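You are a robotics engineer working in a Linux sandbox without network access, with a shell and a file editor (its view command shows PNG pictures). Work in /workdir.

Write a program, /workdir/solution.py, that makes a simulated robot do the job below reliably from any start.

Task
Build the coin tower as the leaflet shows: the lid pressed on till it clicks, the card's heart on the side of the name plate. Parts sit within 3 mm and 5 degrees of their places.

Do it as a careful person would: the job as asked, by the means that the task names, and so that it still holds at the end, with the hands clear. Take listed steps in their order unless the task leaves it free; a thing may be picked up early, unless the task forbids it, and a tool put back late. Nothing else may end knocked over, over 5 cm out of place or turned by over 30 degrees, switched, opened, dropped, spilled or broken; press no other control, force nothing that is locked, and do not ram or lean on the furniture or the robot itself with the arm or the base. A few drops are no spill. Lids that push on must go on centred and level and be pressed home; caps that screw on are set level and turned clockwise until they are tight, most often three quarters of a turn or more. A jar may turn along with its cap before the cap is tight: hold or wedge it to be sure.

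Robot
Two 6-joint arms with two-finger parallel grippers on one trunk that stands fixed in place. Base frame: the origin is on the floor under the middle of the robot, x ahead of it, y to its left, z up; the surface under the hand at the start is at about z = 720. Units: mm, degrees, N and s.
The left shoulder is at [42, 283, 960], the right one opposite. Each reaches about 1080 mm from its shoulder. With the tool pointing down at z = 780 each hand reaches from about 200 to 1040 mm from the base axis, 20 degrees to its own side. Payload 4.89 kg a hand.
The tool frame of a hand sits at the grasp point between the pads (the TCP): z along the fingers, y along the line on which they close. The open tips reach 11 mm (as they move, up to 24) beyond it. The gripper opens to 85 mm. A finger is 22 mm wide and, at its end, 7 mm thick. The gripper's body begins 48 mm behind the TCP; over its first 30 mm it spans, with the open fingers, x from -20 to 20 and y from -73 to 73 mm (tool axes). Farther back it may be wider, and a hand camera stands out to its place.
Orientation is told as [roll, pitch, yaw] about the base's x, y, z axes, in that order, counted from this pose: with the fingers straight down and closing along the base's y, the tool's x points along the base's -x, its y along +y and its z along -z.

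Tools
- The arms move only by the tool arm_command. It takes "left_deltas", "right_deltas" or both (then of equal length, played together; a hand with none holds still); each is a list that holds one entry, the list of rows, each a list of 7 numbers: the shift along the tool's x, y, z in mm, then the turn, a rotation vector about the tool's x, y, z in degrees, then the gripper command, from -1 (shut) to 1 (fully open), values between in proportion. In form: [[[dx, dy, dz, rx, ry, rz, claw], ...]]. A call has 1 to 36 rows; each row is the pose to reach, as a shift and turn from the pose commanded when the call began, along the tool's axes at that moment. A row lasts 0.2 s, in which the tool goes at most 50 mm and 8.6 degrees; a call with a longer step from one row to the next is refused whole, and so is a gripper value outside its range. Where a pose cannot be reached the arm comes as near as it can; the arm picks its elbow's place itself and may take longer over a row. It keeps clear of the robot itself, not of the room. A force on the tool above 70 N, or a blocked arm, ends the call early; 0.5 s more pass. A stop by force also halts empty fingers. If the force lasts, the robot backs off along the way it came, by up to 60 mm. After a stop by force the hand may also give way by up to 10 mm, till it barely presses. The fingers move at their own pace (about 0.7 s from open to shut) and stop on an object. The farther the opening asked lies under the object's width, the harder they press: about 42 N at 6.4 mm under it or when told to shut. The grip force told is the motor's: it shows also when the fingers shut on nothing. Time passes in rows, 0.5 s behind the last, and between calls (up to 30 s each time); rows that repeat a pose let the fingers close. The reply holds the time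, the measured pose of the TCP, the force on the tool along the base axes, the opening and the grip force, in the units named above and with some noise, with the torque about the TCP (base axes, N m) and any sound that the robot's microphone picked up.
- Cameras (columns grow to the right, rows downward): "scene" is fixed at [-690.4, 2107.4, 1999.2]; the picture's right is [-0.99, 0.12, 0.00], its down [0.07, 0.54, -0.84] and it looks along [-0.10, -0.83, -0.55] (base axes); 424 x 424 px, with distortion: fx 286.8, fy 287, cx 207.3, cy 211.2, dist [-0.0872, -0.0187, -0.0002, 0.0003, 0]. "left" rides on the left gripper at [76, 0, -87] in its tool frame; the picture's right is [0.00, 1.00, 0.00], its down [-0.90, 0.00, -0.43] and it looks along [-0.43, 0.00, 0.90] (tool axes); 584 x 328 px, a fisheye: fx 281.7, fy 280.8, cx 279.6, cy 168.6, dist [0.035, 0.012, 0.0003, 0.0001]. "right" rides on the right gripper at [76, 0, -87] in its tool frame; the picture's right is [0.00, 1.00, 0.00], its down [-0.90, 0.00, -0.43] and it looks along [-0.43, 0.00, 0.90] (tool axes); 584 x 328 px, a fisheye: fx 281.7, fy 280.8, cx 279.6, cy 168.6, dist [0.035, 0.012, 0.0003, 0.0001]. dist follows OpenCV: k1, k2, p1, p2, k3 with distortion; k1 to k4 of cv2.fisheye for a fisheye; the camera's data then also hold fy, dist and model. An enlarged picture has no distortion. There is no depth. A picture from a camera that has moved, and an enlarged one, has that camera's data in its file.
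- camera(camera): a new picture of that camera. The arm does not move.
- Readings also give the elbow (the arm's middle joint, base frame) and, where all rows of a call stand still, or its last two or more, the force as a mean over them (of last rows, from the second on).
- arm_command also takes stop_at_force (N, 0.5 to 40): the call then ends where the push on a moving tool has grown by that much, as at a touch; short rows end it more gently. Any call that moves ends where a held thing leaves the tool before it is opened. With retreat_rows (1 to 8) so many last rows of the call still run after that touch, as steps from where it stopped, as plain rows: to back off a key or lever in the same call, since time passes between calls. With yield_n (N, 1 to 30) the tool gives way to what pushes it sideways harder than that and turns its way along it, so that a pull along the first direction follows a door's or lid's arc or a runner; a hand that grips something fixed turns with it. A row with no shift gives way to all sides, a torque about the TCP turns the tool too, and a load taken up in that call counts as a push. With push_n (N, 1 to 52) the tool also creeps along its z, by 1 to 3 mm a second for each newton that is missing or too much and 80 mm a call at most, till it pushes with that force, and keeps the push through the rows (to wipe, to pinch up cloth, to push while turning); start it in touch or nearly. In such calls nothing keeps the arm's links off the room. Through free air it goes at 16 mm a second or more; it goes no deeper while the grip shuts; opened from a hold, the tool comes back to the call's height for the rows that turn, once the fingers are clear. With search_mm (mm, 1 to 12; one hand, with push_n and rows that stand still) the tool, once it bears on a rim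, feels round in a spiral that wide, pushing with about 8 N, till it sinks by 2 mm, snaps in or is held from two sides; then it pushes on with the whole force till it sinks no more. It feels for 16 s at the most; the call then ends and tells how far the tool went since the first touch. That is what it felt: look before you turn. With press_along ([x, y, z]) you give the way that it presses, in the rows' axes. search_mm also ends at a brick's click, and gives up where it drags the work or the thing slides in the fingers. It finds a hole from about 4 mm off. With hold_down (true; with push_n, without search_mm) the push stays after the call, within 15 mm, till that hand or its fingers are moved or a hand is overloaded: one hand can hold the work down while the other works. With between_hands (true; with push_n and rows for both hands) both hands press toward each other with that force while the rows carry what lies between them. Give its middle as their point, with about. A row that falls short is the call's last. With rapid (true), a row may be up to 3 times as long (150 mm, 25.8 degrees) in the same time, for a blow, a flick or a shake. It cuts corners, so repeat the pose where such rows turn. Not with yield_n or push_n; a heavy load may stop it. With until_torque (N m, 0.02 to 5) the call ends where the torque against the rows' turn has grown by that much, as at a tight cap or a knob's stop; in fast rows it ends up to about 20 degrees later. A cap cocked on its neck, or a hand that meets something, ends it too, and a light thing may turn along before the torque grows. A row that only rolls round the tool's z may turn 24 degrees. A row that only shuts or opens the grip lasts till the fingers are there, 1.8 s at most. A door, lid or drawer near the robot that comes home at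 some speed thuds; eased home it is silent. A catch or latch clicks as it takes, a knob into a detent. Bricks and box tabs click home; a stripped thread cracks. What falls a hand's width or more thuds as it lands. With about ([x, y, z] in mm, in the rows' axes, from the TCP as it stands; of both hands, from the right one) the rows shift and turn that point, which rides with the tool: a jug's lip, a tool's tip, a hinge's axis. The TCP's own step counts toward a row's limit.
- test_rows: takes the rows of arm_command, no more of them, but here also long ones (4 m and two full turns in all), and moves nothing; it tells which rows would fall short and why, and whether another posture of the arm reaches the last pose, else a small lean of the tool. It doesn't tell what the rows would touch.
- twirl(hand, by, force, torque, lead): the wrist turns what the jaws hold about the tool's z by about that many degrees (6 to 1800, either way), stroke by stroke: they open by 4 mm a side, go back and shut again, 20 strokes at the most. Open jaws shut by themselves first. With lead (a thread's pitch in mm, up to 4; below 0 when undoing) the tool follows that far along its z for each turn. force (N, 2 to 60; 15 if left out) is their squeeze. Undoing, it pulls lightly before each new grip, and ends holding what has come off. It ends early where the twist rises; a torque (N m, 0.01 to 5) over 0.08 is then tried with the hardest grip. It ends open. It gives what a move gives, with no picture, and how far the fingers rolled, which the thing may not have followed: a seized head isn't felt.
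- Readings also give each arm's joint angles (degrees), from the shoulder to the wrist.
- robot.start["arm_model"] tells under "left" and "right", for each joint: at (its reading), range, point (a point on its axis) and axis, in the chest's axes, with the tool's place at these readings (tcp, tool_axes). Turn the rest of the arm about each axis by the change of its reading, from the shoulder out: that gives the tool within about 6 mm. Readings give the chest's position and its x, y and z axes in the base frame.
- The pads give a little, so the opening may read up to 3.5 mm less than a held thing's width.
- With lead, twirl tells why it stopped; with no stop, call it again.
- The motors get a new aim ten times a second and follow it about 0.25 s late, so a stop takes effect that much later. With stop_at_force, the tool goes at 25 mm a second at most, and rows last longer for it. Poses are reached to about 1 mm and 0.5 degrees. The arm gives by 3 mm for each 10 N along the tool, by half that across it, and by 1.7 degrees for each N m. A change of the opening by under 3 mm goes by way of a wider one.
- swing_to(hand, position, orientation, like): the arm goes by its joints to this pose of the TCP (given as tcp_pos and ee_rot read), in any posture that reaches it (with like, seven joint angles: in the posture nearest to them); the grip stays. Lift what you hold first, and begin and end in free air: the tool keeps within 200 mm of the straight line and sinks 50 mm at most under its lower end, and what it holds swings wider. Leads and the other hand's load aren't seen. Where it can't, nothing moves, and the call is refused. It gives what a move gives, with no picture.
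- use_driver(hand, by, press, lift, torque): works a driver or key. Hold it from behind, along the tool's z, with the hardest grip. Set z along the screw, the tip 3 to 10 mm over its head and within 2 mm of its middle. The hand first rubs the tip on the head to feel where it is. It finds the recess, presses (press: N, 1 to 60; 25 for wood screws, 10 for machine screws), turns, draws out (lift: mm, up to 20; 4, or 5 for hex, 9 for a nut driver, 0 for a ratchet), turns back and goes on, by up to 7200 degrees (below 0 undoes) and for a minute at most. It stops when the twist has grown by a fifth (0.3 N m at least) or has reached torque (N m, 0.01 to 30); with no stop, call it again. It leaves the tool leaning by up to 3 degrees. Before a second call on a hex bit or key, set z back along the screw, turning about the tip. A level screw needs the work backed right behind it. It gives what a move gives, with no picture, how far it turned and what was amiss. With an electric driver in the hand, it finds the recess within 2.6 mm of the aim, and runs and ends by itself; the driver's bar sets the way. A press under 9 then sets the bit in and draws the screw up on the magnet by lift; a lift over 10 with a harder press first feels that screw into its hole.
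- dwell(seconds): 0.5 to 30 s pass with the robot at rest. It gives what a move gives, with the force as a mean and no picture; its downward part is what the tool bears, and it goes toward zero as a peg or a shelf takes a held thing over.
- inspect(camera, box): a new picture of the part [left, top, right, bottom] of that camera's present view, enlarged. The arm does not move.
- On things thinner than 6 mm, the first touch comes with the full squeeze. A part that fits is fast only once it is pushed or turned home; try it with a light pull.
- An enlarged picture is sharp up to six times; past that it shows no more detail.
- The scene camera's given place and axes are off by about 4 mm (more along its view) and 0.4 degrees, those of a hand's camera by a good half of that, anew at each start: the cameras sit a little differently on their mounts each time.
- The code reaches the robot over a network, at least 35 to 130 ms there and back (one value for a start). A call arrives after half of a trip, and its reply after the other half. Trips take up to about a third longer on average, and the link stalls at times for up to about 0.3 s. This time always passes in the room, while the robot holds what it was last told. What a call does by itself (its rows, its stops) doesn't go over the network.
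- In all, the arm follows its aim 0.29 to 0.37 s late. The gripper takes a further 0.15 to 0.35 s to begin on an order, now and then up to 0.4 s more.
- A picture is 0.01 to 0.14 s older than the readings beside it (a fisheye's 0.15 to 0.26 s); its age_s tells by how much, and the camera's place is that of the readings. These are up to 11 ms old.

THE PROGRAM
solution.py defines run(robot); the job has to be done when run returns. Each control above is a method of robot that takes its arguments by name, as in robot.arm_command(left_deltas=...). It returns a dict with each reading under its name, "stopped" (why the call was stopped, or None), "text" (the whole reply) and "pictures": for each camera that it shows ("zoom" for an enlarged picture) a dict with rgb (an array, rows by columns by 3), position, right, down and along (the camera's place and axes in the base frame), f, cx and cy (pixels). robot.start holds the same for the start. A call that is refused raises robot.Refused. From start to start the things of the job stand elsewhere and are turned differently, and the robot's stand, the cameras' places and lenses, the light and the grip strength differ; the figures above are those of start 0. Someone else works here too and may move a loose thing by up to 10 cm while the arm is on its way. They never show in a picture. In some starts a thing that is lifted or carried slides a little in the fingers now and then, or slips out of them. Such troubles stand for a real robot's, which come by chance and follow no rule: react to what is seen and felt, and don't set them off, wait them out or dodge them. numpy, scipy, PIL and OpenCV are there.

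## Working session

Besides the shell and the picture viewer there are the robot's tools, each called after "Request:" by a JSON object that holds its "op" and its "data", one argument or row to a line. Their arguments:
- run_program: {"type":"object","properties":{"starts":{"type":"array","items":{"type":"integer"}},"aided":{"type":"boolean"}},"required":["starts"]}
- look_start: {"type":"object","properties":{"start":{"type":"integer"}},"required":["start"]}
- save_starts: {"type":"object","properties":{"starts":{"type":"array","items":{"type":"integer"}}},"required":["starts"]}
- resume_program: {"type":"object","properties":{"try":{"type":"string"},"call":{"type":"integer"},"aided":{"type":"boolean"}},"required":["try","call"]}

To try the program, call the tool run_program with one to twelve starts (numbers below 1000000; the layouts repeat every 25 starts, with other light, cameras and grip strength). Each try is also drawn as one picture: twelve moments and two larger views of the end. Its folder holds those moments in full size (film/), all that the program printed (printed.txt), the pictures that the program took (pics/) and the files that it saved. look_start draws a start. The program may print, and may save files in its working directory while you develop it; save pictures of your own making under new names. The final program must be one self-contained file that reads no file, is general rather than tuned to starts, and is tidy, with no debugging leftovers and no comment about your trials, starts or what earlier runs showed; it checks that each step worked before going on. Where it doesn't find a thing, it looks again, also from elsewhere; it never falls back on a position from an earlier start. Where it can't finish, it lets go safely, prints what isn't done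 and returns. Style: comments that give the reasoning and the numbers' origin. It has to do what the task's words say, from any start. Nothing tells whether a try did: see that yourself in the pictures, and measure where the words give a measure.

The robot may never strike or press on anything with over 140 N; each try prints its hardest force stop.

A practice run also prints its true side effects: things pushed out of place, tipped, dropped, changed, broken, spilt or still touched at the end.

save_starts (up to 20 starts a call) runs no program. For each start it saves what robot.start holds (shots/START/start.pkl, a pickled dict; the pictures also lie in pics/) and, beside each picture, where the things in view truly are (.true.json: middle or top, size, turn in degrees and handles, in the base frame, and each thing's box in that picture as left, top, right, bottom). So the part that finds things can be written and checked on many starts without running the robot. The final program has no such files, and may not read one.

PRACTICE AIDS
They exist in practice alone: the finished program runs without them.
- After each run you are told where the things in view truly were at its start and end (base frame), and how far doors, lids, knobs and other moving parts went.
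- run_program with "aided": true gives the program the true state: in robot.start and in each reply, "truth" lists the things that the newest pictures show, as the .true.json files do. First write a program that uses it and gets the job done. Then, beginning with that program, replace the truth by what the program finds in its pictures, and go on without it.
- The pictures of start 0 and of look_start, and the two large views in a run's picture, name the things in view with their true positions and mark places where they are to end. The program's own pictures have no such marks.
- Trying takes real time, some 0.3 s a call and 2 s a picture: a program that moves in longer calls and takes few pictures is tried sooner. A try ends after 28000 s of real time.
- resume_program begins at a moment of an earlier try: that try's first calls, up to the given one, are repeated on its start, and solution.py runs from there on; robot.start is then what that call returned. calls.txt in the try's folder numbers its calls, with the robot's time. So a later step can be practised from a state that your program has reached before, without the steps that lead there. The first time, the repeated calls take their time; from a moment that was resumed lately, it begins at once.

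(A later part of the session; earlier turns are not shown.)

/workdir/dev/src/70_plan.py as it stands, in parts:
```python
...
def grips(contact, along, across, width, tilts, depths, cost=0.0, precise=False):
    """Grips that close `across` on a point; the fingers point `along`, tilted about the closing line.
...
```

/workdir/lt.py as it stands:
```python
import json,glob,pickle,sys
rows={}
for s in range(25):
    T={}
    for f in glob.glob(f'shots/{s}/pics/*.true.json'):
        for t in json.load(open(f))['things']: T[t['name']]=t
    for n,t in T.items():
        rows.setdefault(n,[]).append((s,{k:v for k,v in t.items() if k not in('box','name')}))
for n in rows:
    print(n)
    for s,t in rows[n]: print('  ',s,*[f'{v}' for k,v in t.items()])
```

```bash
cd /workdir && cat dev/src/60_robot.py dev/src/70_plan.py
```

```text
# --------------------------------------------------------------------------
# Moving and looking.
# --------------------------------------------------------------------------

ROW_MM, ROW_DEGREES, MAX_ROWS = 42.0, 7.5, 36         # a little under what a row and a call allow
ROOM = 18                                             # mm kept round the hand on its way: it cuts corners


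class Scene:
    """Where the things were last seen."""

    def __init__(self):
        self.table, self.place = TABLE_GUESS, {}

    def solid(self, *without):
        things = [moved(T, SHAPES[name].solid) for name, T in self.place.items() if name not in without]
        return join(box(250, 1400, -1000, 1000, 0, self.table), *things)

    def seats(self, name):
        """The poses in which a part is in its place; the case and the lid fit either way round."""
        seat = self.place["base"] @ STEPS[name][0]
        return [seat] + [seat @ frame(R=turn(z=180))] * (name in ("case", "lid"))


class Body:
    """The robot: its readings, moves along checked ways, and pictures."""

    def __init__(self, robot, scene):
        self.robot, self.scene, self.reading = robot, scene, robot.start
        self.arms = {hand: Arm(hand, robot.start) for hand in HANDS}
        self.cameras = {hand: Camera(robot.start["pictures"][hand]) for hand in HANDS}
        self.asked_opening = {hand: FULL_OPENING for hand in HANDS}
        self.load = {hand: NOTHING for hand in HANDS}         # the solid that a hand holds, in its tool's axes

    def tool(self, hand):
        R = Rotation.from_euler("xyz", self.reading[hand + "_ee_rot"], degrees=True).as_matrix()
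        return frame(self.reading[hand + "_tcp_pos"], R @ DOWN)

    def opening(self, hand):
        return self.reading[hand + "_gripper_width"]

    def force(self, hand):
        return np.array(self.reading.get(hand + "_mean force", self.reading[hand + "_ft_force"]))

    def solid(self, hand, T=None):
        T = self.tool(hand) if T is None else T
        links = self.arms[hand].links(T)
        return join(moved(T, hand_solid(self.opening(hand))), NOTHING if links is None else links)

    def obstacles(self, hand):
        other = OTHER[hand]
        return join(self.scene.solid(), ROBOT_STAND, self.solid(other), moved(self.tool(other), self.load[other]))

    def send(self, hand, steps, **options):
        """One call; the steps are poses relative to the tool's present aim. Returns why it stopped."""
        claw = 2 * self.asked_opening[hand] / FULL_OPENING - 1
        rows = [[*map(float, step[:3, 3]), *map(float, turn_vector(step)), float(claw)] for step in steps]
        self.reading = self.robot.arm_command(**{hand + "_deltas": [rows]}, **options)
        return self.reading["stopped"]

    def set_fingers(self, hand, opening):
        if opening != self.asked_opening[hand]:
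            self.asked_opening[hand] = opening
            self.send(hand, [np.eye(4)] * 3)

    def follow(self, hand, goals, pace=1.0):
        """Go through the poses in straight lines."""
        here = self.tool(hand)
        poses = [P for A, B in zip([here] + goals, goals)
                 for P in self.arms[hand].between(A, B, pace * ROW_MM, pace * ROW_DEGREES)]
        poses += poses[-1:] * 2                       # the arm trails its aim by up to two rows
        while poses:
            # A row's turn is told from the call's start, so a call must stay under half a turn.
            batch = list(itertools.takewhile(lambda P: apart(here, P)[1] < 170, poses[:MAX_ROWS]))
            stopped = self.send(hand, [inv(here) @ P for P in batch])
            if stopped:
                raise Setback(f"the {hand} hand was stopped: {stopped}")
            here, poses = batch[-1], poses[len(batch):]

    def feel(self, hand, goal, force, step=5.0, **options):
        """Go straight to a pose, `step` mm a row, unless something pushes back. Returns why it stopped."""
        here = self.tool(hand)
        change = inv(here) @ goal
        count = min(MAX_ROWS - 1, int(max(norm(change[:3, 3]) / step, norm(turn_vector(change)) / 2)) + 1)
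        shares = np.append(np.linspace(0, 1, count + 1)[1:], 1)
        return self.send(hand, [frame(t * change[:3, 3], turn(*t * turn_vector(change))) for t in shares],
                         stop_at_force=force, **options)

    def route(self, hand, goal):
        """Waypoints of a clear way: straight, over the top of things, or by the free air before the shoulder."""
        arm, start, obstacles = self.arms[hand], self.tool(hand), self.obstacles(hand)
        solid = join(hand_solid(self.opening(hand)), self.load[hand])
        ends = [(T, arm.gap(T, solid, obstacles)) for T in (start, goal)]

        def clear(P):
            # Near its ends a way cannot have more room than they have.
            needed = min(ROOM, *[gap - 2 + 0.05 * apart(P, T)[0] for T, gap in ends])
            return arm.gap(P, solid, obstacles) >= needed

        for by_home, height in itertools.product((False, True), (0, 160, 240, 320, 420)):
            over = [raised(T, max(0, self.scene.table + height - T[2, 3])) for T in (start, goal)]
            home = arm.pose(np.array([520, arm.side * 260, self.scene.table + max(height, 240)]), -UP, arm.roll(goal))
            way = [over[0]] + [home] * by_home + [over[1], goal]
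            way = [B for A, B in zip([start] + way, way) if max(apart(A, B)) > 1e-3] or [goal]
            if all(clear(P) for A, B in zip([start] + way, way) for P in arm.between(A, B, 25, 12)):
                return way
        return None

    def go(self, hand, goal):
        way = self.route(hand, goal)
        if way is None:
            raise Setback(f"the {hand} hand has no clear way")
        self.follow(hand, way, 0.6 if len(self.load[hand]) else 1.0)

    def park(self, hand):
        """Out of the other arm's way, looking over the table from the side."""
        T = aimed((600, SIDE[hand] * 540, 1220), (640, SIDE[hand] * 190, TABLE_GUESS))
        if apart(self.tool(hand), T)[0] > 15:
            self.go(hand, T)

    def face(self, hand, points, wanted, distance, roll=0, keep_off=NOTHING):
        """Bring a camera to where it sees most of the points, near the wanted direction and distance."""
        arm, centre = self.arms[hand], (points.min(0) + points.max(0)) / 2
        obstacles = self.obstacles(hand)
        options = []
        for azimuth, elevation, farther in itertools.product(range(0, 360, 15), range(15, 85, 10), (0, 100, 250)):
            direction = turn(z=azimuth) @ turn(y=-elevation)[:, 0]
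            eye = centre + (distance + farther) * direction
            cost = angle(direction, np.atleast_2d(wanted)).min() + farther / 5
            cost += 120 * hidden(obstacles, points[::len(points) // 30 + 1], eye).mean()
            options += [(cost + abs(extra) / 4, eye, roll + extra) for extra in (0, -45, 45, -90, 90)]
        obstacles, solid = join(obstacles, keep_off), hand_solid(FULL_OPENING)
        poses = (aimed(eye, centre, roll) for _, eye, roll in sorted(options, key=lambda option: option[0]))
        for T in itertools.islice((T for T in poses if arm.gap(T, solid, obstacles) > ROOM + 7), 30):
            way = self.route(hand, T)
            if way:
                self.follow(hand, way)
                return self.set_fingers(hand, FULL_OPENING)
        raise Setback(f"the {hand} camera has nowhere to look from")

    def picture(self, hand, points=None):
        """An enlarged picture that just holds the points or, without any, of all that the fingers leave free."""
        camera, pose = self.cameras[hand], self.tool(hand) @ CAMERA_MOUNT
        centre, half = np.array([0, -0.24]), 0.58
        if points is not None:
            local = apply(inv(pose), points)
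            flat = local[:, :2] / np.maximum(local[:, 2:], 1)
            centre = (flat.min(0) + flat.max(0)) / 2
            half = np.clip(np.ptp(flat, axis=0).max() / 2 + 0.05, 0.16, 0.6)   # 0.16 is the sharpest enlargement
        lens = camera.lens
        ends = centre + half * np.array([[-1, 0], [0, -1], [1, 0], [0, 1]])
        matrix = np.array([[lens["f"], 0, lens["cx"]], [0, lens["fy"], lens["cy"]], [0, 0, 1]])
        pixels = cv2.fisheye.distortPoints(ends[None], matrix, np.asarray(lens["dist"], float))[0]
        size = np.array(lens["rgb"].shape[1::-1])
        low = np.clip([pixels[0, 0], pixels[1, 1]], 0, size - 60)
        high = np.clip([pixels[2, 0], pixels[3, 1]], low + 60, size)
        reply = self.robot.inspect(camera=hand, box=[int(v) for v in (*low, *high)])
        return View(reply["pictures"]["zoom"], camera, pose[:3, 3],
                    join(moved(self.tool(hand), finger_solid(self.opening(hand))), self.solid(OTHER[hand])))


# --------------------------------------------------------------------------
# Planning: which hand takes a part how, and whether it passes it to the other.
# --------------------------------------------------------------------------

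# A grip: the tool's pose in the part's axes, the width held, the opening before and after, how poor a
# hold it is, and whether it is good enough to fit the part with.
Grip = collections.namedtuple("Grip", "pose width opening cost precise")
BACK_OFF = frame((0, 0, -70))                         # where the fingers come from and go back to
HOVER = 10                                            # mm under a part while it is measured over its seat


def grips(contact, along, across, width, tilts, depths, cost=0.0, precise=False):
    """Grips that close `across` on a point; the fingers point `along`, tilted about the closing line.

    A depth is how far the tips reach past the point; at 11 mm the pads have a square hold round it.
    """
    found = []
    for tilt, depth, y in itertools.product(tilts, depths, (across, -across)):
        z = turn(*tilt * across) @ along
        pose = frame(contact - z * (fingertip(width) - depth), np.column_stack([np.cross(y, z), y, z]))
        found.append(Grip(pose, width, min(width + 20, FULL_OPENING),
                          cost + abs(tilt) / 4 + 1.5 * (max(depths) - depth), precise))
    return found


def swept(grip):
    """The room that a hand takes while it closes or opens."""
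    return join(hand_solid(grip.opening), finger_solid(grip.width + 4))


def part_grips(name):
    found = []
    if name in RAMP_HEIGHT:
        top, chute = RAMP_HEIGHT[name], chute_pose(RAMP_HEIGHT[name])
        found += grips((0, 0, top - 13), -UP, Y, 30, range(-60, 61, 12), (11, 5), precise=True)
        # For a ramp that lies on its head, on its back or on its side.
        found += grips((0, 0, 7), UP, Y, 30, range(-60, 61, 20), (6, 1))
        found += grips(apply(chute, (36, 0, 0)), -chute[:3, 0], Y, 30, range(-80, 81, 20), (7,), 5)
        for s in (-1, 1):
            found += grips((0, 0, (top - 38) / 2), s * Y, X, 16, (-20, 0, 20), (9, 2))
            found += grips(apply(chute, (36, 0, 0)), s * Y, chute[:3, 2], 6, (-20, 0, 20), (10, 3), 25)
    elif name == "case":
        for z, along in ((CASE_HEIGHT, -UP), (0, UP)):
            for x in (0, -35, 35):
                found += grips((x, 0, z) + 17 * along, along, Y, 44, range(-60, 61, 15), (11,), abs(x) / 3, z > 0)
            # Lying flat it is too wide for the fingers, so one of them goes in at an open end.
            for s, t in itertools.product((-1, 1), repeat=2):
                found += grips((s * 55.5, -6 * t * along[2], z) + 9 * along, along, t * X, 3, (25, 33, 40), (9,))
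    elif name == "lid":
        for x, along in itertools.product((0, -42, 42), (-UP, UP)):
            found += grips((x, 0, 13), along, Y, 48, range(-48, 49, 12), (7, 4, 1, -1), abs(x) / 4, x == 0 > along[2])
    else:
        found += grips((0, 0, 82), -UP, Y, 4, range(-45, 46, 15), (11,), precise=True)
        for contact, along in (((0, 0, 16), UP), ((26, 0, 50), -X), ((-26, 0, 50), X)):
            found += grips(contact, along, Y, 4, range(-45, 46, 15), (9,))
        # Lying flat it just fits between the open fingers.
        for z, s in itertools.product((30, 50, 70), (-1, 1)):
            found += grips((0, 0, z), s * Y, X, 80, (0,), (-1,), 20 + abs(z - 50))
    return [grip for grip in found if clearance(moved(grip.pose, swept(grip)), SHAPES[name].solid) > 1.5]


def cheapest_first(options):
    return sorted((option for option in options if option[0] < np.inf), key=lambda option: option[0])


class Planner:
    """Chooses grips and poses for one part among the things as they stand."""

    def __init__(self, body, name):
        self.arms, self.name, self.scene = body.arms, name, body.scene
        self.obstacles = join(self.scene.solid(name), ROBOT_STAND)
        self.grips = part_grips(name)

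    def cost(self, hand, grip, part, lift=40):
        """How awkward it is to reach the part at a pose with this grip and to lift it; inf if impossible."""
        arm, T = self.arms[hand], part @ grip.pose
        if T[2, 2] > 0:
            return np.inf
        solid, least = swept(grip), np.inf
        for P in (T, T @ BACK_OFF, raised(T, lift), T @ frame(BACK_OFF[:3, 3] / 2), raised(T, lift / 2)):
            least = min(least, arm.gap(P, solid, self.obstacles))
            if least < 1.5:
                return np.inf
        crossing = max(0, -SIDE[hand] * apply(T, (0, 0, -150))[1])
        return 60 / least + crossing / 12 + angle(T[:3, 2], -UP) / 10 + max(0, abs(arm.roll(T)) - 150)

    def seating(self, hand, grip):
        """The cost of fitting the part with this grip, and the best of its seats."""
        return min(((self.cost(hand, grip, seat, STEPS[self.name][1] + HOVER) if grip.precise else np.inf, seat)
                    for seat in self.scene.seats(self.name)), key=lambda option: option[0])

    def passes(self, holds):
        """Ways to pass the part from one of the (cost, hand, grip) holds to a grip that can fit it."""
        takers = {hand: cheapest_first((grip.cost + self.seating(hand, grip)[0], grip) for grip in self.grips)
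                  for hand in HANDS}
        options = []
        for cost, hand, grip in holds:
            giver = moved(grip.pose, swept(grip))
            for onward, second in takers[OTHER[hand]]:
                gap = clearance(giver, moved(second.pose, swept(second)))
                options.append((cost + onward + (150 / gap if gap > 4 else np.inf), hand, grip, second))
        return cheapest_first(options)[:40]

    def meeting(self, hand, grip, second, near):
        """A pose of the part in free air where both hands reach it, each leaning to its own side."""
        shape, other = SHAPES[self.name], OTHER[hand]
        a, b = grip.pose[:3, 2], second.pose[:3, 2]
        if angle(a, b) > 150:
            return None
        across, up = SIDE[hand] * unit(b - a), -unit(a + b)
        spots = np.array(list(itertools.product((500, 620), (-200, 0, 200), self.scene.table + np.array([150, 280]))))
        turns = sorted(itertools.product((0, -30, 30, -55, 55), (0, -30, 30)), key=norm)
        giver = join(swept(grip), moved(inv(grip.pose), shape.solid))
        for spot, (yaw, lean) in itertools.product(sorted(spots, key=lambda spot: norm(spot - near)), turns):
            part = frame(spot, turn(z=yaw) @ turn(y=lean) @ [np.cross(across, up), across, up]) @ frame(-shape.centre)
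            A, B = part @ grip.pose, part @ second.pose
            if all(arm.gap(T @ back, solid, self.obstacles) > ROOM + 7 and abs(arm.roll(T)) < 150
                   for arm, T, solid in ((self.arms[hand], A, giver), (self.arms[other], B, swept(second)))
                   for back in (np.eye(4), BACK_OFF)):
                links = self.arms[hand].links(A), self.arms[other].links(B)
                if min(clearance(links[0], join(links[1], moved(B, HAND_BODY))),
                       clearance(links[1], moved(A, HAND_BODY))) > ROOM + 7:
                    return part
        return None

    def first_grip(self):
        """The hand and grip for picking the part up; if possible one that can also fit it."""
        here = self.scene.place[self.name]
        holds = cheapest_first((grip.cost + self.cost(hand, grip, here), hand, grip)
                               for hand in HANDS for grip in self.grips)
        for _, hand, grip in cheapest_first((cost + self.seating(*hold)[0], *hold) for cost, *hold in holds):
            return hand, grip
        for _, hand, grip, second in self.passes(holds[:40]):
            if self.meeting(hand, grip, second, here[:3, 3]) is not None:
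                return hand, grip
        raise Setback(f"no grip suits the {self.name} where it lies")

    def next_grip(self, hand, grip, near):
        """Where the other hand takes the part over, and with which grip."""
        for _, _, _, second in self.passes([(0, hand, grip)]):
            part = self.meeting(hand, grip, second, near)
            if part is not None:
                return part, second
        raise Setback(f"the {self.name} cannot be passed to the other hand")
```

```bash
cd /workdir && cat dev/src/80_job.py dev/hooks.py dev/exp1.py dev/tplan.py dev/dbg.py
```

```text
# --------------------------------------------------------------------------
# The job.
# --------------------------------------------------------------------------

REACH_LOW, REACH_HIGH = (300, -600), (1020, 600)      # the part of the table that the hands reach
HOVER = 10                                            # mm between a part and its post while it is measured


class Job:
    def __init__(self, robot):
        self.scene = Scene()
        self.body = Body(robot, self.scene)
        self.place = self.scene.place

    def points(self, name, T=None):
        return apply(self.place[name] if T is None else T, SHAPES[name].mid)

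    def blockers(self, name):
        return self.scene.solid(name, "case", "board")[1:]

    def survey(self):
        views = []
        for hand in HANDS:
            self.body.go(hand, aimed((380, SIDE[hand] * 190, 1330), (670, SIDE[hand] * 190, TABLE_GUESS)))
            views.append(self.body.picture(hand))
            self.body.park(hand)
            views.append(self.body.picture(hand))
        return views

    def find_base(self):
        views = self.survey()
        _, top = min(rectangle_guesses(views, 240, 90, TABLE_GUESS + BOARD_THICKNESS + SLAB_TOP,
                                       REACH_LOW, REACH_HIGH, "base"), key=lambda guess: guess[0])
        guesses = [raised(top, -SLAB_TOP) @ frame(R=turn(z=yaw)) for yaw in (0, 180)]
        points = np.concatenate([self.points("base", T) for T in guesses])
        close = []
        for hand in HANDS:
            close.append(self.body.picture(hand, points))
            for elevation, roll in ((75, -100), (45, 0), (75, 100)):
                self.body.face(hand, points, turn(y=elevation) @ -X, 340, SIDE[hand] * roll)
                close.append(self.body.picture(hand, points))
            self.body.park(hand)
        cameras = list(self.body.cameras.values())
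        guess = max(guesses, key=lambda T: calibrate(cameras, views + close, T)[1])
        base, score = calibrate(cameras, views + close, guess)
        self.scene.table = base[2, 3] - BOARD_THICKNESS
        self.place.update(base=base, board=base @ BOARD_FROM_BASE)
        self.place["leaflet"] = find_leaflet(views, self.place["board"])[0]
        self.place["card"] = self.place["board"] @ STAND_ON_BOARD
        low, high = np.array([*REACH_LOW, self.scene.table]), np.array([*REACH_HIGH, self.scene.table + 110])
        for name in list(STEPS)[:5]:
            self.place[name] = find(views, name, low, high, (), self.blockers(name))[0]

    def locate(self, name):
        centre = apply(self.place[name], SHAPES[name].centre)
        hand = "left" if centre[1] > 0 else "right"
        views = []
        for azimuth in (-75, 75):
            self.body.face(hand, self.points(name), turn(z=SIDE[hand] * azimuth) @ turn(y=55) @ -X, 300)
            views.append(self.body.picture(hand, self.points(name)))
        low = np.array([*centre[:2] - 150, self.scene.table])
        self.place[name], score = find(views, name, low, centre + 150, [self.place[name]], self.blockers(name))
        return views, score

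    def seats(self, name):
        seat = self.place["base"] @ STEPS[name][0]
        return [seat] + [seat @ frame(R=turn(z=180))] * (name in ("case", "lid"))

    def pick(self, name, move, views):
        body, hand, grip = self.body, move.hand, move.grip
        body.park(OTHER[hand])
        body.set_fingers(hand, grip.opening)
        body.go(hand, self.place[name] @ grip.pose @ BACK_OFF)
        view = body.picture(hand, self.points(name))
        self.place[name], score = fit(views + [view], SHAPES[name], self.place[name], FINE, self.blockers(name))
        T = self.place[name] @ grip.pose
        if body.feel(hand, T, 8):
            raise Setback("touched")
        body.set_fingers(hand, 0)
        held = inv(body.tool(hand)) @ self.place.pop(name)
        body.load[hand] = moved(held, SHAPES[name].solid)
        body.follow(hand, [raised(body.tool(hand), 40)], 0.3)
        return held



import pickle,time
np.set_printoptions(precision=2,suppress=True,linewidth=200)
LOG=[]; SAVED=[]
def log(*a):
    LOG.append(' '.join(str(x) for x in a)); open('log.txt','w').write('\n'.join(LOG)+'\n')
def show(T): return f"{T[:3,3].round(1)} {turn_vector(T).round(1)}"
def keep(tag,views,**kw):
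    vs=[]
    for v in views:
        d=dict(v.__dict__); d['rgb']=v.rgb.astype(np.float16); d['camera']=(v.camera.seat,v.camera.gains); vs.append(d)
    SAVED.append(tag); pickle.dump(dict(views=vs,**kw),open(f'k{len(SAVED):03d}_{tag}.pkl','wb'))
def run(robot):
    j=Job(robot); b=j.body
    j.find_base()
    for n,T in j.place.items(): log(n,show(T))
    for name in ('red','yellow','blue','case','lid','card'):
        views,sc=j.locate(name); log('located',name,show(j.place[name]),round(sc,2)); keep('loc_'+name,views,T=j.place[name],name=name)
        entry=STEPS[name][1]
        m=Planner(b,name).next_move(j.seats(name),entry+HOVER); h=m.hand; o=OTHER[h]
        held=j.pick(name,m,views); log('picked',h,show(m.grip.pose),b.opening(h),b.reading[h+'_finger_force'],b.force(h))
        sh=SHAPES[name]
        b.go(h,raised(m.target,entry+HOVER+15)@inv(held))
        b.feel(h,raised(m.target,entry+HOVER)@inv(held),6)
        part=b.tool(h)@held
        pts=np.concatenate([j.points(name,part),j.points(name,raised(part,-30))])
        own=unit(((b.tool(h)@CAMERA_MOUNT)[:3,3]-part[:3,3])*[1,1,0])
        b.face(o,pts,[turn(z=a)@own+.45*UP for a in (-110,-70,70,110)],260,0,b.solid(h,m.target@inv(held)))
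        views=[b.picture(h,pts),b.picture(o,pts)]
        P,sc=best_fit(views,sh,[part],j.blockers(name)); B,sb=fit(views,SHAPES['base'],j.place['base'],FINE,join(j.blockers('base'),moved(P,sh.solid)),np.array([.02,.02,.02,1e9,1e9,1e9]))
        keep('held_'+name,views,T=P,name=name,B=B)
        log('in hand',show(inv(part)@P),round(sc,2),'base',show(inv(j.place['base'])@B),round(sb,2))
        held=inv(b.tool(h))@P
        seat=B@inv(j.place['base'])@m.target
        def st(tag): log('  ',tag,show(inv(seat)@b.tool(h)@held),'F',b.force(h),'M',b.reading[h+'_ft_torque'],b.reading['stopped'],[l for l in b.reading['text'].split('\n') if 'sound' in l or 'heard' in l])
        st('hover')
        for k in range(3):
            b.feel(h,raised(seat,entry+4)@inv(held),6); st('align')
        s=b.feel(h,raised(seat,max(entry-8,0))@inv(held),4,1.5); st('enter')
        if s:
            b.send(h,[np.eye(4)]*3,push_n=10,search_mm=3,press_along=[float(x) for x in -b.tool(h)[2,:3]]); st('search'); log(b.reading['text'])
        z=(inv(seat)@b.tool(h)@held)[2,3]
        b.feel(h,raised(b.tool(h),-z-3),8); st('down')
        if name=='lid':
            for f in (15,25,35,45):
                b.send(h,[np.eye(4)]*5,push_n=f); st(f'push {f}')
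            log(b.reading['text'])
        b.picture(o,j.points(name,seat))
        b.set_fingers(h,m.grip.opening); st('open'); b.load[h]=NOTHING
        b.follow(h,[b.tool(h)@BACK_OFF],.4); j.place[name]=seat
        views=[b.picture(x,j.points(name)) for x in (h,o)]
        P,sc=best_fit(views,sh,[seat],j.blockers(name)); log('seated',show(inv(seat)@P),round(sc,2)); keep('seat_'+name,views,T=P,name=name)
        b.park(o); b.park(h)
from dbg import *
import types
S,start=pickle.load(open('dev/scenes.pkl','rb'))
print({n:len(part_grips(n)) for n in STEPS})
def tryplan(b,n,tag,quiet=True):
    sc=b.scene; t0=time.time(); P=Planner(b,n)
    try: h,g=P.first_grip()
    except Setback as e: print(tag,n,e,show(sc.place[n]),f'{time.time()-t0:.1f}s',sum(P.cost(h,g,sc.place[n])<np.inf for h in HANDS for g in P.grips)); return False
    row=f'{tag} {n} {time.time()-t0:.1f}s {h} w{g.width} c{P.cost(h,g,sc.place[n]):.0f} tilt {angle((sc.place[n]@g.pose)[:3,2],-UP):.0f} {g.pose[:3,3].round()}'
    if P.seating(h,g)[0]==np.inf:
        T,g2=P.next_grip(h,g,sc.place[n][:3,3])
        print(row,'pass at',apply(T,SHAPES[n].centre).round(),g2.pose[:3,3].round(),f'tilt {angle(g2.pose[:3,2],-UP):.0f} gap {clearance(moved(g.pose,swept(g)),moved(g2.pose,swept(g2))):.0f}')
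    elif not quiet: print(row)
    return True
if __name__=='__main__':
  for s,(tab,pl) in S.items():
    sc=Scene(); sc.table=tab; sc.place=dict(pl); b=Body(types.SimpleNamespace(start=start),sc)
    for n in STEPS:
        tryplan(b,n,s); sc.place[n]=sc.seats(n)[0]
import pickle,glob,os,time,sys
for _f in sorted(glob.glob('/workdir/dev/src/*.py')): exec(compile(open(_f).read(),_f,'exec'))
np.set_printoptions(precision=2,suppress=True,linewidth=170)
def load(path):
    d=pickle.load(open(path,'rb')); cams={h:Camera(None) for h in HANDS}; out=[]
    for t,x in d['log']:
        v=View.__new__(View); x=dict(x); x.pop('pose'); v.__dict__.update(x); v.rgb=cv2.GaussianBlur(v.rgb.astype(np.float32),(0,0),.7); v.camera=cams[v.hand]; out.append((t,v))
    d['log']=out; d['cams']=list(cams.values()); return d
TN=dict(red='red coin ramp',yellow='yellow coin ramp',blue='blue coin ramp',case='clear case',lid='slotted lid',card='heart card')
STARTS=(0,1,2,3,4,7,8,9,14,15,17,18)
def loadc(s):
    d=load(f'/workdir/runs/011_start{s}/data.pkl'); d['tag']=lambda t:[v for k,v in d['log'] if k==t]
    base=frame(np.array(d['truth']['coin tower base']['centre'])-[0,0,66],turn(z=-90))
    d['base'],d['score']=calibrate(d['cams'],d['tag']('base')+d['tag']('survey'),base); return d
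def draw(view,items=(),scale=1):
    im=cv2.resize(np.clip(view.rgb*view.camera.gains,0,255).astype(np.uint8),None,fx=scale,fy=scale,interpolation=cv2.INTER_CUBIC)[...,::-1].copy()
    for model,T in items:
        P,seen,sil=model.seen_from(apply(inv(T),view.eye))
        a=view.project(apply(T,P-model.half*.5)); b=view.project(apply(T,P+model.half*.5))
        for k in np.flatnonzero(seen):
            f=lambda p:tuple(int(x) for x in np.clip(((p+.5)*scale-.5)*16,-1e6,1e6))
            cv2.line(im,f(a[k]),f(b[k]),(255,255,0) if sil[k] else (255,0,255),1,cv2.LINE_AA,4)
    return im
def sheet(name,ims,cols,scale=1,labels=None):
    ims=[cv2.resize(i,None,fx=scale,fy=scale,interpolation=cv2.INTER_AREA)[::-1,::-1].copy() for i in ims]
    for i,l in zip(ims,labels or []): cv2.putText(i,str(l),(3,14),0,.5,(0,255,255),1,cv2.LINE_AA)
    while len(ims)%cols: ims.append(ims[0]*0)
    cv2.imwrite(name,np.vstack([np.hstack(ims[i:i+cols]) for i in range(0,len(ims),cols)]))
def show(T): return f"{T[:3,3].round(1)} {Rotation.from_matrix(T[:3,:3]).as_euler('xyz',degrees=True).round(1)}"
import warnings; warnings.filterwarnings('ignore',message='Gimbal')
```

```bash
cd /workdir && python3 lt.py | head -60; ls runs/012_start3 runs/012_start3/pics | head -80; cat runs/012_start3/log.txt
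```

```text
red coin ramp
   0 [427.0, 30.0, 732.0] [60.0, 30.0, 45.0] -168.0 32 [697.0, 767.0]
   1 [483.0, -15.0, 732.0] [60.0, 30.0, 45.0] -156.0 32 [697.0, 767.0]
   2 [626.0, 164.0, 754.0] [60.0, 30.0, 45.0] 173.0 0 [732.0, 777.0]
   3 [679.0, 254.0, 754.0] [60.0, 30.0, 45.0] 81.0 0 [732.0, 777.0]
   4 [808.0, 98.0, 754.0] [60.0, 30.0, 45.0] -27.0 0 [732.0, 777.0]
   5 [878.0, 269.0, 754.0] [60.0, 30.0, 45.0] 98.0 0 [732.0, 777.0]
   6 [495.0, 256.0, 735.0] [60.0, 30.0, 45.0] 115.0 90 [720.0, 750.0]
   7 [630.0, 352.0, 732.0] [60.0, 30.0, 45.0] 99.0 32 [697.0, 767.0]
   8 [586.0, 235.0, 737.0] [60.0, 30.0, 45.0] -95.0 18 [706.0, 768.0]
   9 [501.0, 17.0, 742.0] [60.0, 30.0, 45.0] -65.0 0 [720.0, 765.0]
   10 [737.0, -28.0, 754.0] [60.0, 30.0, 45.0] -84.0 0 [732.0, 777.0]
   11 [485.0, 251.0, 754.0] [60.0, 30.0, 45.0] 78.0 0 [732.0, 777.0]
   12 [558.0, 245.0, 754.0] [60.0, 30.0, 45.0] 169.0 0 [732.0, 777.0]
   13 [681.0, 211.0, 754.0] [60.0, 30.0, 45.0] 77.0 0 [732.0, 777.0]
   14 [659.0, 152.0, 754.0] [60.0, 30.0, 45.0] -146.0 0 [732.0, 777.0]
   15 [527.0, 117.0, 754.0] [60.0, 30.0, 45.0] -162.0 0 [732.0, 777.0]
   16 [537.0, 33.0, 735.0] [60.0, 30.0, 45.0] 78.0 90 [720.0, 750.0]
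   17 [801.0, 257.0, 754.0] [60.0, 30.0, 45.0] 58.0 0 [732.0, 777.0]
   18 [486.0, 364.0, 735.0] [60.0, 30.0, 45.0] 93.0 90 [720.0, 750.0]
   19 [473.0, 264.0, 754.0] [60.0, 30.0, 45.0] -78.0 0 [732.0, 777.0]
   20 [536.0, 351.0, 754.0] [60.0, 30.0, 45.0] -99.0 0 [732.0, 777.0]
   21 [675.0, 245.0, 754.0] [60.0, 30.0, 45.0] 29.0 0 [732.0, 777.0]
   22 [565.0, 245.0, 742.0] [60.0, 30.0, 45.0] 171.0 0 [720.0, 765.0]
   23 [877.0, 241.0, 754.0] [60.0, 30.0, 45.0] 95.0 0 [732.0, 777.0]
   24 [557.0, 6.0, 742.0] [60.0, 30.0, 45.0] 31.0 0 [720.0, 765.0]
yellow coin ramp
   0 [567.0, -296.0, 769.0] [60.0, 30.0, 75.0] -13.0 0 [732.0, 807.0]
   1 [641.0, -277.0, 769.0] [60.0, 30.0, 75.0] -50.0 0 [732.0, 807.0]
   2 [811.0, -224.0, 769.0] [60.0, 30.0, 75.0] -17.0 0 [732.0, 807.0]
   3 [597.0, -197.0, 769.0] [60.0, 30.0, 75.0] 94.0 0 [732.0, 807.0]
   4 [684.0, -260.0, 769.0] [60.0, 30.0, 75.0] 124.0 0 [732.0, 807.0]
   5 [665.0, -164.0, 769.0] [60.0, 30.0, 75.0] -108.0 0 [732.0, 807.0]
   6 [556.0, -285.0, 769.0] [60.0, 30.0, 75.0] -61.0 0 [732.0, 807.0]
   7 [644.0, -295.0, 769.0] [60.0, 30.0, 75.0] -58.0 0 [732.0, 807.0]
   8 [657.0, -422.0, 735.0] [60.0, 30.0, 75.0] -3.0 90 [720.0, 750.0]
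   9 [497.0, -329.0, 735.0] [60.0, 30.0, 75.0] -62.0 90 [720.0, 750.0]
   10 [470.0, -295.0, 757.0] [60.0, 30.0, 75.0] -68.0 0 [720.0, 795.0]
   11 [567.0, -320.0, 757.0] [60.0, 30.0, 75.0] 114.0 0 [720.0, 795.0]
   12 [506.0, -168.0, 757.0] [60.0, 30.0, 75.0] -76.0 0 [720.0, 795.0]
   13 [649.0, -338.0, 769.0] [60.0, 30.0, 75.0] 69.0 0 [732.0, 807.0]
   14 [836.0, -334.0, 769.0] [60.0, 30.0, 75.0] -88.0 0 [732.0, 807.0]
   15 [427.0, -243.0, 750.0] [60.0, 30.0, 75.0] 115.0 90 [720.0, 780.0]
   16 [701.0, -295.0, 769.0] [60.0, 30.0, 75.0] -107.0 0 [732.0, 807.0]
   17 [701.0, -254.0, 769.0] [60.0, 30.0, 75.0] 26.0 0 [732.0, 807.0]
   18 [600.0, -114.0, 769.0] [60.0, 30.0, 75.0] -68.0 0 [732.0, 807.0]
   19 [617.0, 105.0, 769.0] [60.0, 30.0, 75.0] -55.0 0 [732.0, 807.0]
   20 [528.0, -81.0, 769.0] [60.0, 30.0, 75.0] -85.0 0 [732.0, 807.0]
   21 [511.0, -97.0, 757.0] [60.0, 30.0, 75.0] 149.0 0 [720.0, 795.0]
   22 [677.0, -219.0, 769.0] [60.0, 30.0, 75.0] -174.0 0 [732.0, 807.0]
   23 [564.0, -162.0, 757.0] [60.0, 30.0, 75.0] 161.0 0 [720.0, 795.0]
   24 [738.0, -404.0, 757.0] [60.0, 30.0, 75.0] -146.0 0 [720.0, 795.0]
blue coin ramp
   0 [669.0, 261.0, 732.0] [60.0, 30.0, 60.0] 90.0 44 [690.0, 774.0]
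   1 [590.0, 159.0, 762.0] [60.0, 30.0, 60.0] -144.0 0 [732.0, 792.0]
   2 [868.0, 246.0, 762.0] [60.0, 30.0, 60.0] -17.0 0 [732.0, 792.0]
   3 [721.0, -110.0, 762.0] [60.0, 30.0, 60.0] 39.0 0 [732.0, 792.0]
   4 [532.0, 200.0, 735.0] [60.0, 30.0, 60.0] 87.0 90 [720.0, 750.0]
   5 [650.0, 355.0, 762.0] [60.0, 30.0, 60.0] 65.0 0 [732.0, 792.0]
   6 [512.0, -24.0, 750.0] [60.0, 30.0, 60.0] 22.0 0 [720.0, 780.0]
runs/012_start3:
calls.txt
film
film.png
k001_loc_red.pkl
k002_held_red.pkl
k003_seat_red.pkl
k004_loc_yellow.pkl
k005_held_yellow.pkl
k006_seat_yellow.pkl
k007_loc_blue.pkl
k008_held_blue.pkl
k009_seat_blue.pkl
k010_loc_case.pkl
log.txt
pics
printed.txt
solution.py

runs/012_start3/pics:
000_left.json
000_left.png
000_right.json
000_right.png
000_scene.json
000_scene.png
002_zoom.json
002_zoom.png
005_zoom.json
005_zoom.png
007_zoom.json
007_zoom.png
010_zoom.json
010_zoom.png
011_zoom.json
011_zoom.png
015_zoom.json
015_zoom.png
018_zoom.json
018_zoom.png
021_zoom.json
021_zoom.png
023_zoom.json
023_zoom.png
027_zoom.json
027_zoom.png
030_zoom.json
030_zoom.png
033_zoom.json
033_zoom.png
038_zoom.json
038_zoom.png
041_zoom.json
041_zoom.png
044_zoom.json
044_zoom.png
058_zoom.json
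058_zoom.png
059_zoom.json
059_zoom.png
066_zoom.json
066_zoom.png
069_zoom.json
069_zoom.png
070_zoom.json
070_zoom.png
075_zoom.json
075_zoom.png
078_zoom.json
078_zoom.png
083_zoom.json
083_zoom.png
092_zoom.json
092_zoom.png
093_zoom.json
093_zoom.png
100_zoom.json
100_zoom.png
104_zoom.json
104_zoom.png
base [555.3  90.4 731.5] [  0.   -0.  -90.1]
board [620.3  90.4 731.5] [  0.   -0.  -90.1]
leaflet [783.9  86.2 720.1] [ -0.   -0.  -93.9]
card [ 650.  -144.7  731.5] [  0.   -0.  -84.1]
red [675.7 233.6 731.8] [ 0.4 -0.2 81.4]
yellow [ 599.3 -218.6  732. ] [ 0.2 -0.4 93.9]
blue [ 704.4 -124.   731.9] [ 0.1 -0.3 38.6]
case [728.9 382.  732.7] [ -0.3   0.2 126.6]
lid [ 434.3 -140.   726.1] [ -9.2  -1.  154.3]
located red [675.5 233.3 731.4] [-0.4 -0.1 80.4] 0.73
picked left [-7.5  0.  42.3] [  0. 144.   0.] 30.1 41.8 [-0.06 -0.03 -0.13]
in hand [-0.3  0.6  0.4] [-0.2  0.3  0.9] 0.82 base [ 0.4 -0.1 -1.8] [-0.  0. -0.] 0.6
   hover [ -0.6   0.3 114.9] [-0.   0.4  0.7] F [-0.41  0.43 -0.17] M [0.0, 0.03, 0.0] None []
   align [  0.6   0.5 106.7] [-0.4 -0.2  0.2] F [0.2 0.2 0.2] M [0.0, -0.03, 0.0] None []
   align [  0.7  -0.3 105.7] [ 0.  -0.1  0.2] F [-0.3  0.1  0.4] M [-0.03, 0.03, -0.03] None []
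   align [ -0.4   0.1 106.6] [ 0.  -0.1 -0.3] F [ 0.   0.6 -0.1] M [0.0, -0.01, 0.02] None []
   enter [-0.3  0.3 93. ] [0.1 0.2 0.2] F [1.3 0.6 0.2] M [0.01, 0.0, 0.03] None []
   down [-0.3  0.5  2.6] [0.1 0.2 0.2] F [0.3 0.8 0.4] M [-0.03, 0.03, 0.02] stopped in row 21 (left hand): the force on the tool changed by as much as was asked; the commanded pose now lies on the row's line, as far along as the tool got []
   open [-0.3  0.5  2.6] [0.1 0.2 0.2] F [ 0.06 -0.08 -0.05] M [-0.02, 0.03, 0.01] None []
seated [-0.3  0.6  2. ] [-0.   0.1 -0.5] 0.89
located yellow [ 598.9 -219.   731.9] [-0.   0.2 94. ] 0.84
picked right [ 0.   0.  74.7] [  0. 180.   0.] 30.0 42.3 [-0.09  0.19 -0.05]
in hand [-0.2  0.  -0.3] [-0.   0.5  0.2] 0.75 base [ 0.7 -0.1 -0.8] [ 0. -0.  0.] 0.56
   hover [-1.2  0.1 82.6] [-0.4  0.8 -0.1] F [ 0.05 -0.11 -0.37] M [0.0, 0.01, 0.01] None []
   align [-0.  -0.1 76.2] [ 0.2 -0.1 -0.1] F [ 0.5 -0.3 -0.4] M [0.01, -0.01, 0.01] None []
   align [ 0.1 -0.1 76.3] [ 0.2 -0.1 -0.1] F [ 0.7  0.3 -0.2] M [0.0, -0.01, 0.02] None []
   align [ 0.2 -0.8 76.1] [-0.3 -0.2  0.4] F [ 0.   0.8 -0.8] M [-0.01, 0.0, 0.02] None []
   enter [-0.1  0.6 63.9] [-0.1  0.5 -0.1] F [ 2.2 -2.9  0.7] M [-0.23, -0.1, 0.04] None []
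   down [-0.1  0.5  1. ] [-0.   0.6 -0. ] F [ 0.5 -0.9  0.9] M [-0.06, -0.01, 0.03] stopped in row 15 (right hand): the force on the tool changed by as much as was asked; the commanded pose now lies on the row's line, as far along as the tool got []
   open [-0.1  0.5  1. ] [-0.   0.6 -0.1] F [-0.03 -0.09  0.26] M [-0.01, 0.0, -0.03] None []
seated [0.1 0.5 0.4] [-0.   0.1 -0.2] 0.79
located blue [ 704.2 -123.5  732. ] [ 0.  -0.1 38.7] 0.84
picked left [ 0.   0.  59.7] [  0. 180.   0.] 29.9 42.5 [ 0.09  0.2  -0.19]
in hand [-1.   0.8  0.6] [0.3 0.3 0. ] 0.82 base [0.2 0.1 0.3] [ 0.  0. -0.] 0.43
   hover [-0.4 -0.2 67.3] [0.2 0.2 0.1] F [-0.18  0.   -0.38] M [-0.01, 0.0, 0.03] None []
   align [-0.4 -0.  60.5] [0.2 0.2 0.1] F [-0.2  0.1 -1.6] M [-0.04, 0.0, 0.0] None []
   align [-0.5  0.6 60.5] [-0.3  0.1 -0.4] F [-0.1  0.   1.2] M [0.02, -0.03, -0.02] None []
   align [ 0.3  0.4 61.4] [ 0.3 -0.3  0.1] F [-0.5  0.2  0. ] M [-0.02, 0.02, -0.01] None []
   enter [ 0.2  0.6 54.4] [0.2 0.2 0.1] F [0.1 0.7 0.1] M [0.04, 0.03, 0.05] stopped in row 8 (left hand): the force on the tool changed by as much as was asked; the commanded pose now lies on the row's line, as far along as the tool got []
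   search [-3.5  2.4  1.1] [1.  0.2 0.9] F [ 0.35 -0.29  5.31] M [0.11, 0.03, 0.05] stopped in row 3 (left hand): it sank and bears again, or is held from two sides; the commanded pose is now the measured one []
t: 321.0
left_tcp_pos: [556.3, 186.4, 868.1]
left_ee_rot: [0.7, -0.1, -89.2]
left_ft_force: [1.8, 0.9, 0.8]
left_mean force: [0.35, -0.29, 5.31]
left_ft_torque: [0.11, 0.03, 0.05]
left_gripper_width: 29.9
left_finger_force: 41.7
left_joint angles: [11.1, 18.0, 0.0, 112.6, 131.3, 90.1, -78.1]
left_elbow: [187.1, 387.3, 1364.7]
right_tcp_pos: [449.7, 100.6, 1003.7]
right_ee_rot: [-0.3, -52.1, 30.0]
right_ft_force: [0.1, 0.1, -0.2]
right_mean force: [0.06, 0.0, -0.06]
right_ft_torque: [0.0, 0.01, -0.02]
right_gripper_width: 85.3
right_finger_force: 0.0
right_joint angles: [46.1, 18.4, 0.0, 119.0, 188.3, 102.9, 10.1]
right_elbow: [148.7, -318.4, 1363.2]
left joints allow a turn about the tool's z of: [90.0, -250.0]
the left tool went since the first touch: [0.7, 3.8, 0.6]
chest position: [-0.1, -0.0, 960.0]
chest axes: [[1.0, 0.0, 0.0], [0.0, 1.0, 0.0], [0.0, 0.0, 1.0]]
stopped in row 3 (left hand): it sank and bears again, or is held from two sides; the commanded pose is now the measured one
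   down [-3.5  2.6  1. ] [0.9 0.2 0.9] F [2.5 0.5 0.1] M [0.05, 0.07, 0.05] stopped in row 2 (left hand): the force on the tool changed by as much as was asked; the commanded pose now lies on the row's line, as far along as the tool got []
   open [-3.5  2.6  1.1] [0.9 0.2 0.9] F [0.61 0.01 0.08] M [0.0, -0.01, 0.01] None []
seated [-3.9  3.  -0.1] [-0.   0.   2.4] 0.88
located case [728.8 382.3 731.4] [ -0.1  -0.2 126.9] 0.76
picked left [  0.   0. 129.] [  0. 180.   0.] 44.0 41.4 [-0.15 -0.06 -1.2 ]
```

View /workdir/start0/pics/000_left.png

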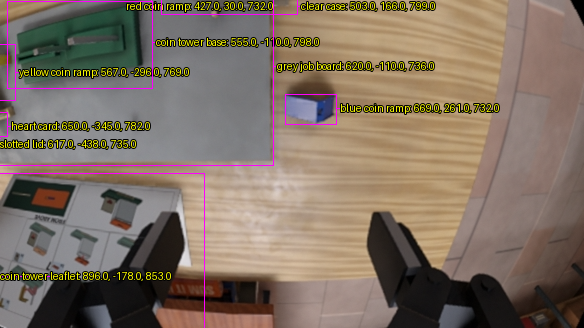

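```bash
cd /workdir && df -h . | tail -1 && python3 - <<'E'
import re
p='dev/src/70_plan.py'; s=open(p).read()
s=s.replace("found += grips((s * 55.5, -6 * t * along[2], z) + 9 * along, along, t * X, 3, (25, 33, 40), (9,))",
"found += grips((s * 55.5, -2.5 * t * along[2], z) + 8 * along, along, t * X, 3, (22, 29, 36), (8,))")
s=s.replace("found += grips((0, 0, z), s * Y, X, 80, (0,), (-1,), 20 + abs(z - 50))","found += grips((0, 0, z), s * Y, X, 80, (0,), (1.5, 0.5), 20 + abs(z - 50))")
open(p,'w').write(s)
E
python3 dev/tplan.py; python3 -c "
from PIL import Image; print(Image.open('runs/012_start3/pics/058_zoom.png').size)"; tail -5 runs/012_start3/calls.txt | cut -c1-300; cat runs/012_start3/printed.txt | tail -5 | cut -c1-300
```

```text
/dev/vda        252G  2.2G   79G   3% /
{'red': 138, 'yellow': 138, 'blue': 138, 'case': 140, 'lid': 432, 'card': 80}
1 case 0.5s left w3 c17 tilt 55 [56.  7. -5.] pass at [500. 200. 869.] [  0.   0. 129.] tilt 0 gap 30
4 blue 0.6s left w16 c9 tilt 0 [  0. -16.  11.] pass at [620. 200. 870.] [ 0.  0. 60.] tilt 0 gap 9
4 case 0.5s left w3 c15 tilt 54 [-56.  -7.  -5.] pass at [620. 200. 870.] [  0.   0. 129.] tilt 0 gap 30
7 red 0.3s left w30 c9 tilt 31 [  0.   0. -16.] pass at [620. 200. 870.] [ 7.  0. 42.] tilt 36 gap 9
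8 yellow 0.4s right w16 c9 tilt 1 [ 0. 16. 18.] pass at [ 620. -200.  870.] [ 0.  0. 75.] tilt 0 gap 17
9 yellow 0.5s right w16 c27 tilt 0 [ 0. 16. 18.] pass at [ 500. -200.  870.] [ 0.  0. 75.] tilt 0 gap 17
9 case 0.5s left w3 c20 tilt 54 [56.  7. -5.] pass at [500. 200. 870.] [  0.   0. 129.] tilt 0 gap 30
14 case 0.4s right w3 c17 tilt 54 [-56.  -7.  -5.] pass at [ 500. -200.  870.] [  0.   0. 129.] tilt 0 gap 30
15 yellow 0.4s right w30 c4 tilt 15 [59.  0. 58.] pass at [ 500. -200.  870.] [ 0.  0. 75.] tilt 0 gap 22
15 case 0.4s left w3 c15 tilt 54 [56.  7. -5.] pass at [500. 200. 870.] [  0.   0. 129.] tilt 0 gap 30
17 case 0.4s left w3 c17 tilt 54 [56.  7. -5.] pass at [620. 200. 870.] [  0.   0. 129.] tilt 0 gap 30
18 red 0.3s left w16 c9 tilt 20 [  0. -21.  -4.] pass at [500. 200. 870.] [ 7.  0. 42.] tilt 36 gap 10
18 case 0.4s right w3 c45 tilt 54 [56.  7. -5.] pass at [500. 200. 870.] [  0.   0. 129.] tilt 0 gap 30
(584, 584)
124 357.6 s inspect
125 361.3 s arm_command
126 363.4 s arm_command
127 365.4 s arm_command
128 368.4 s arm_command
    self.follow(hand, way, 0.6 if len(self.load[hand]) else 1.0)
    ~~~~~~~~~~~^^^^^^^^^^^^^^^^^^^^^^^^^^^^^^^^^^^^^^^^^^^^^^^^^
  File "solution.py", line 809, in follow
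    raise Setback(f"the {hand} hand was stopped: {stopped}")
<run_path>.Setback: the left hand was stopped: stopped in row 12 (left hand): the held thing left the tool; the commanded pose is now the measured one
```

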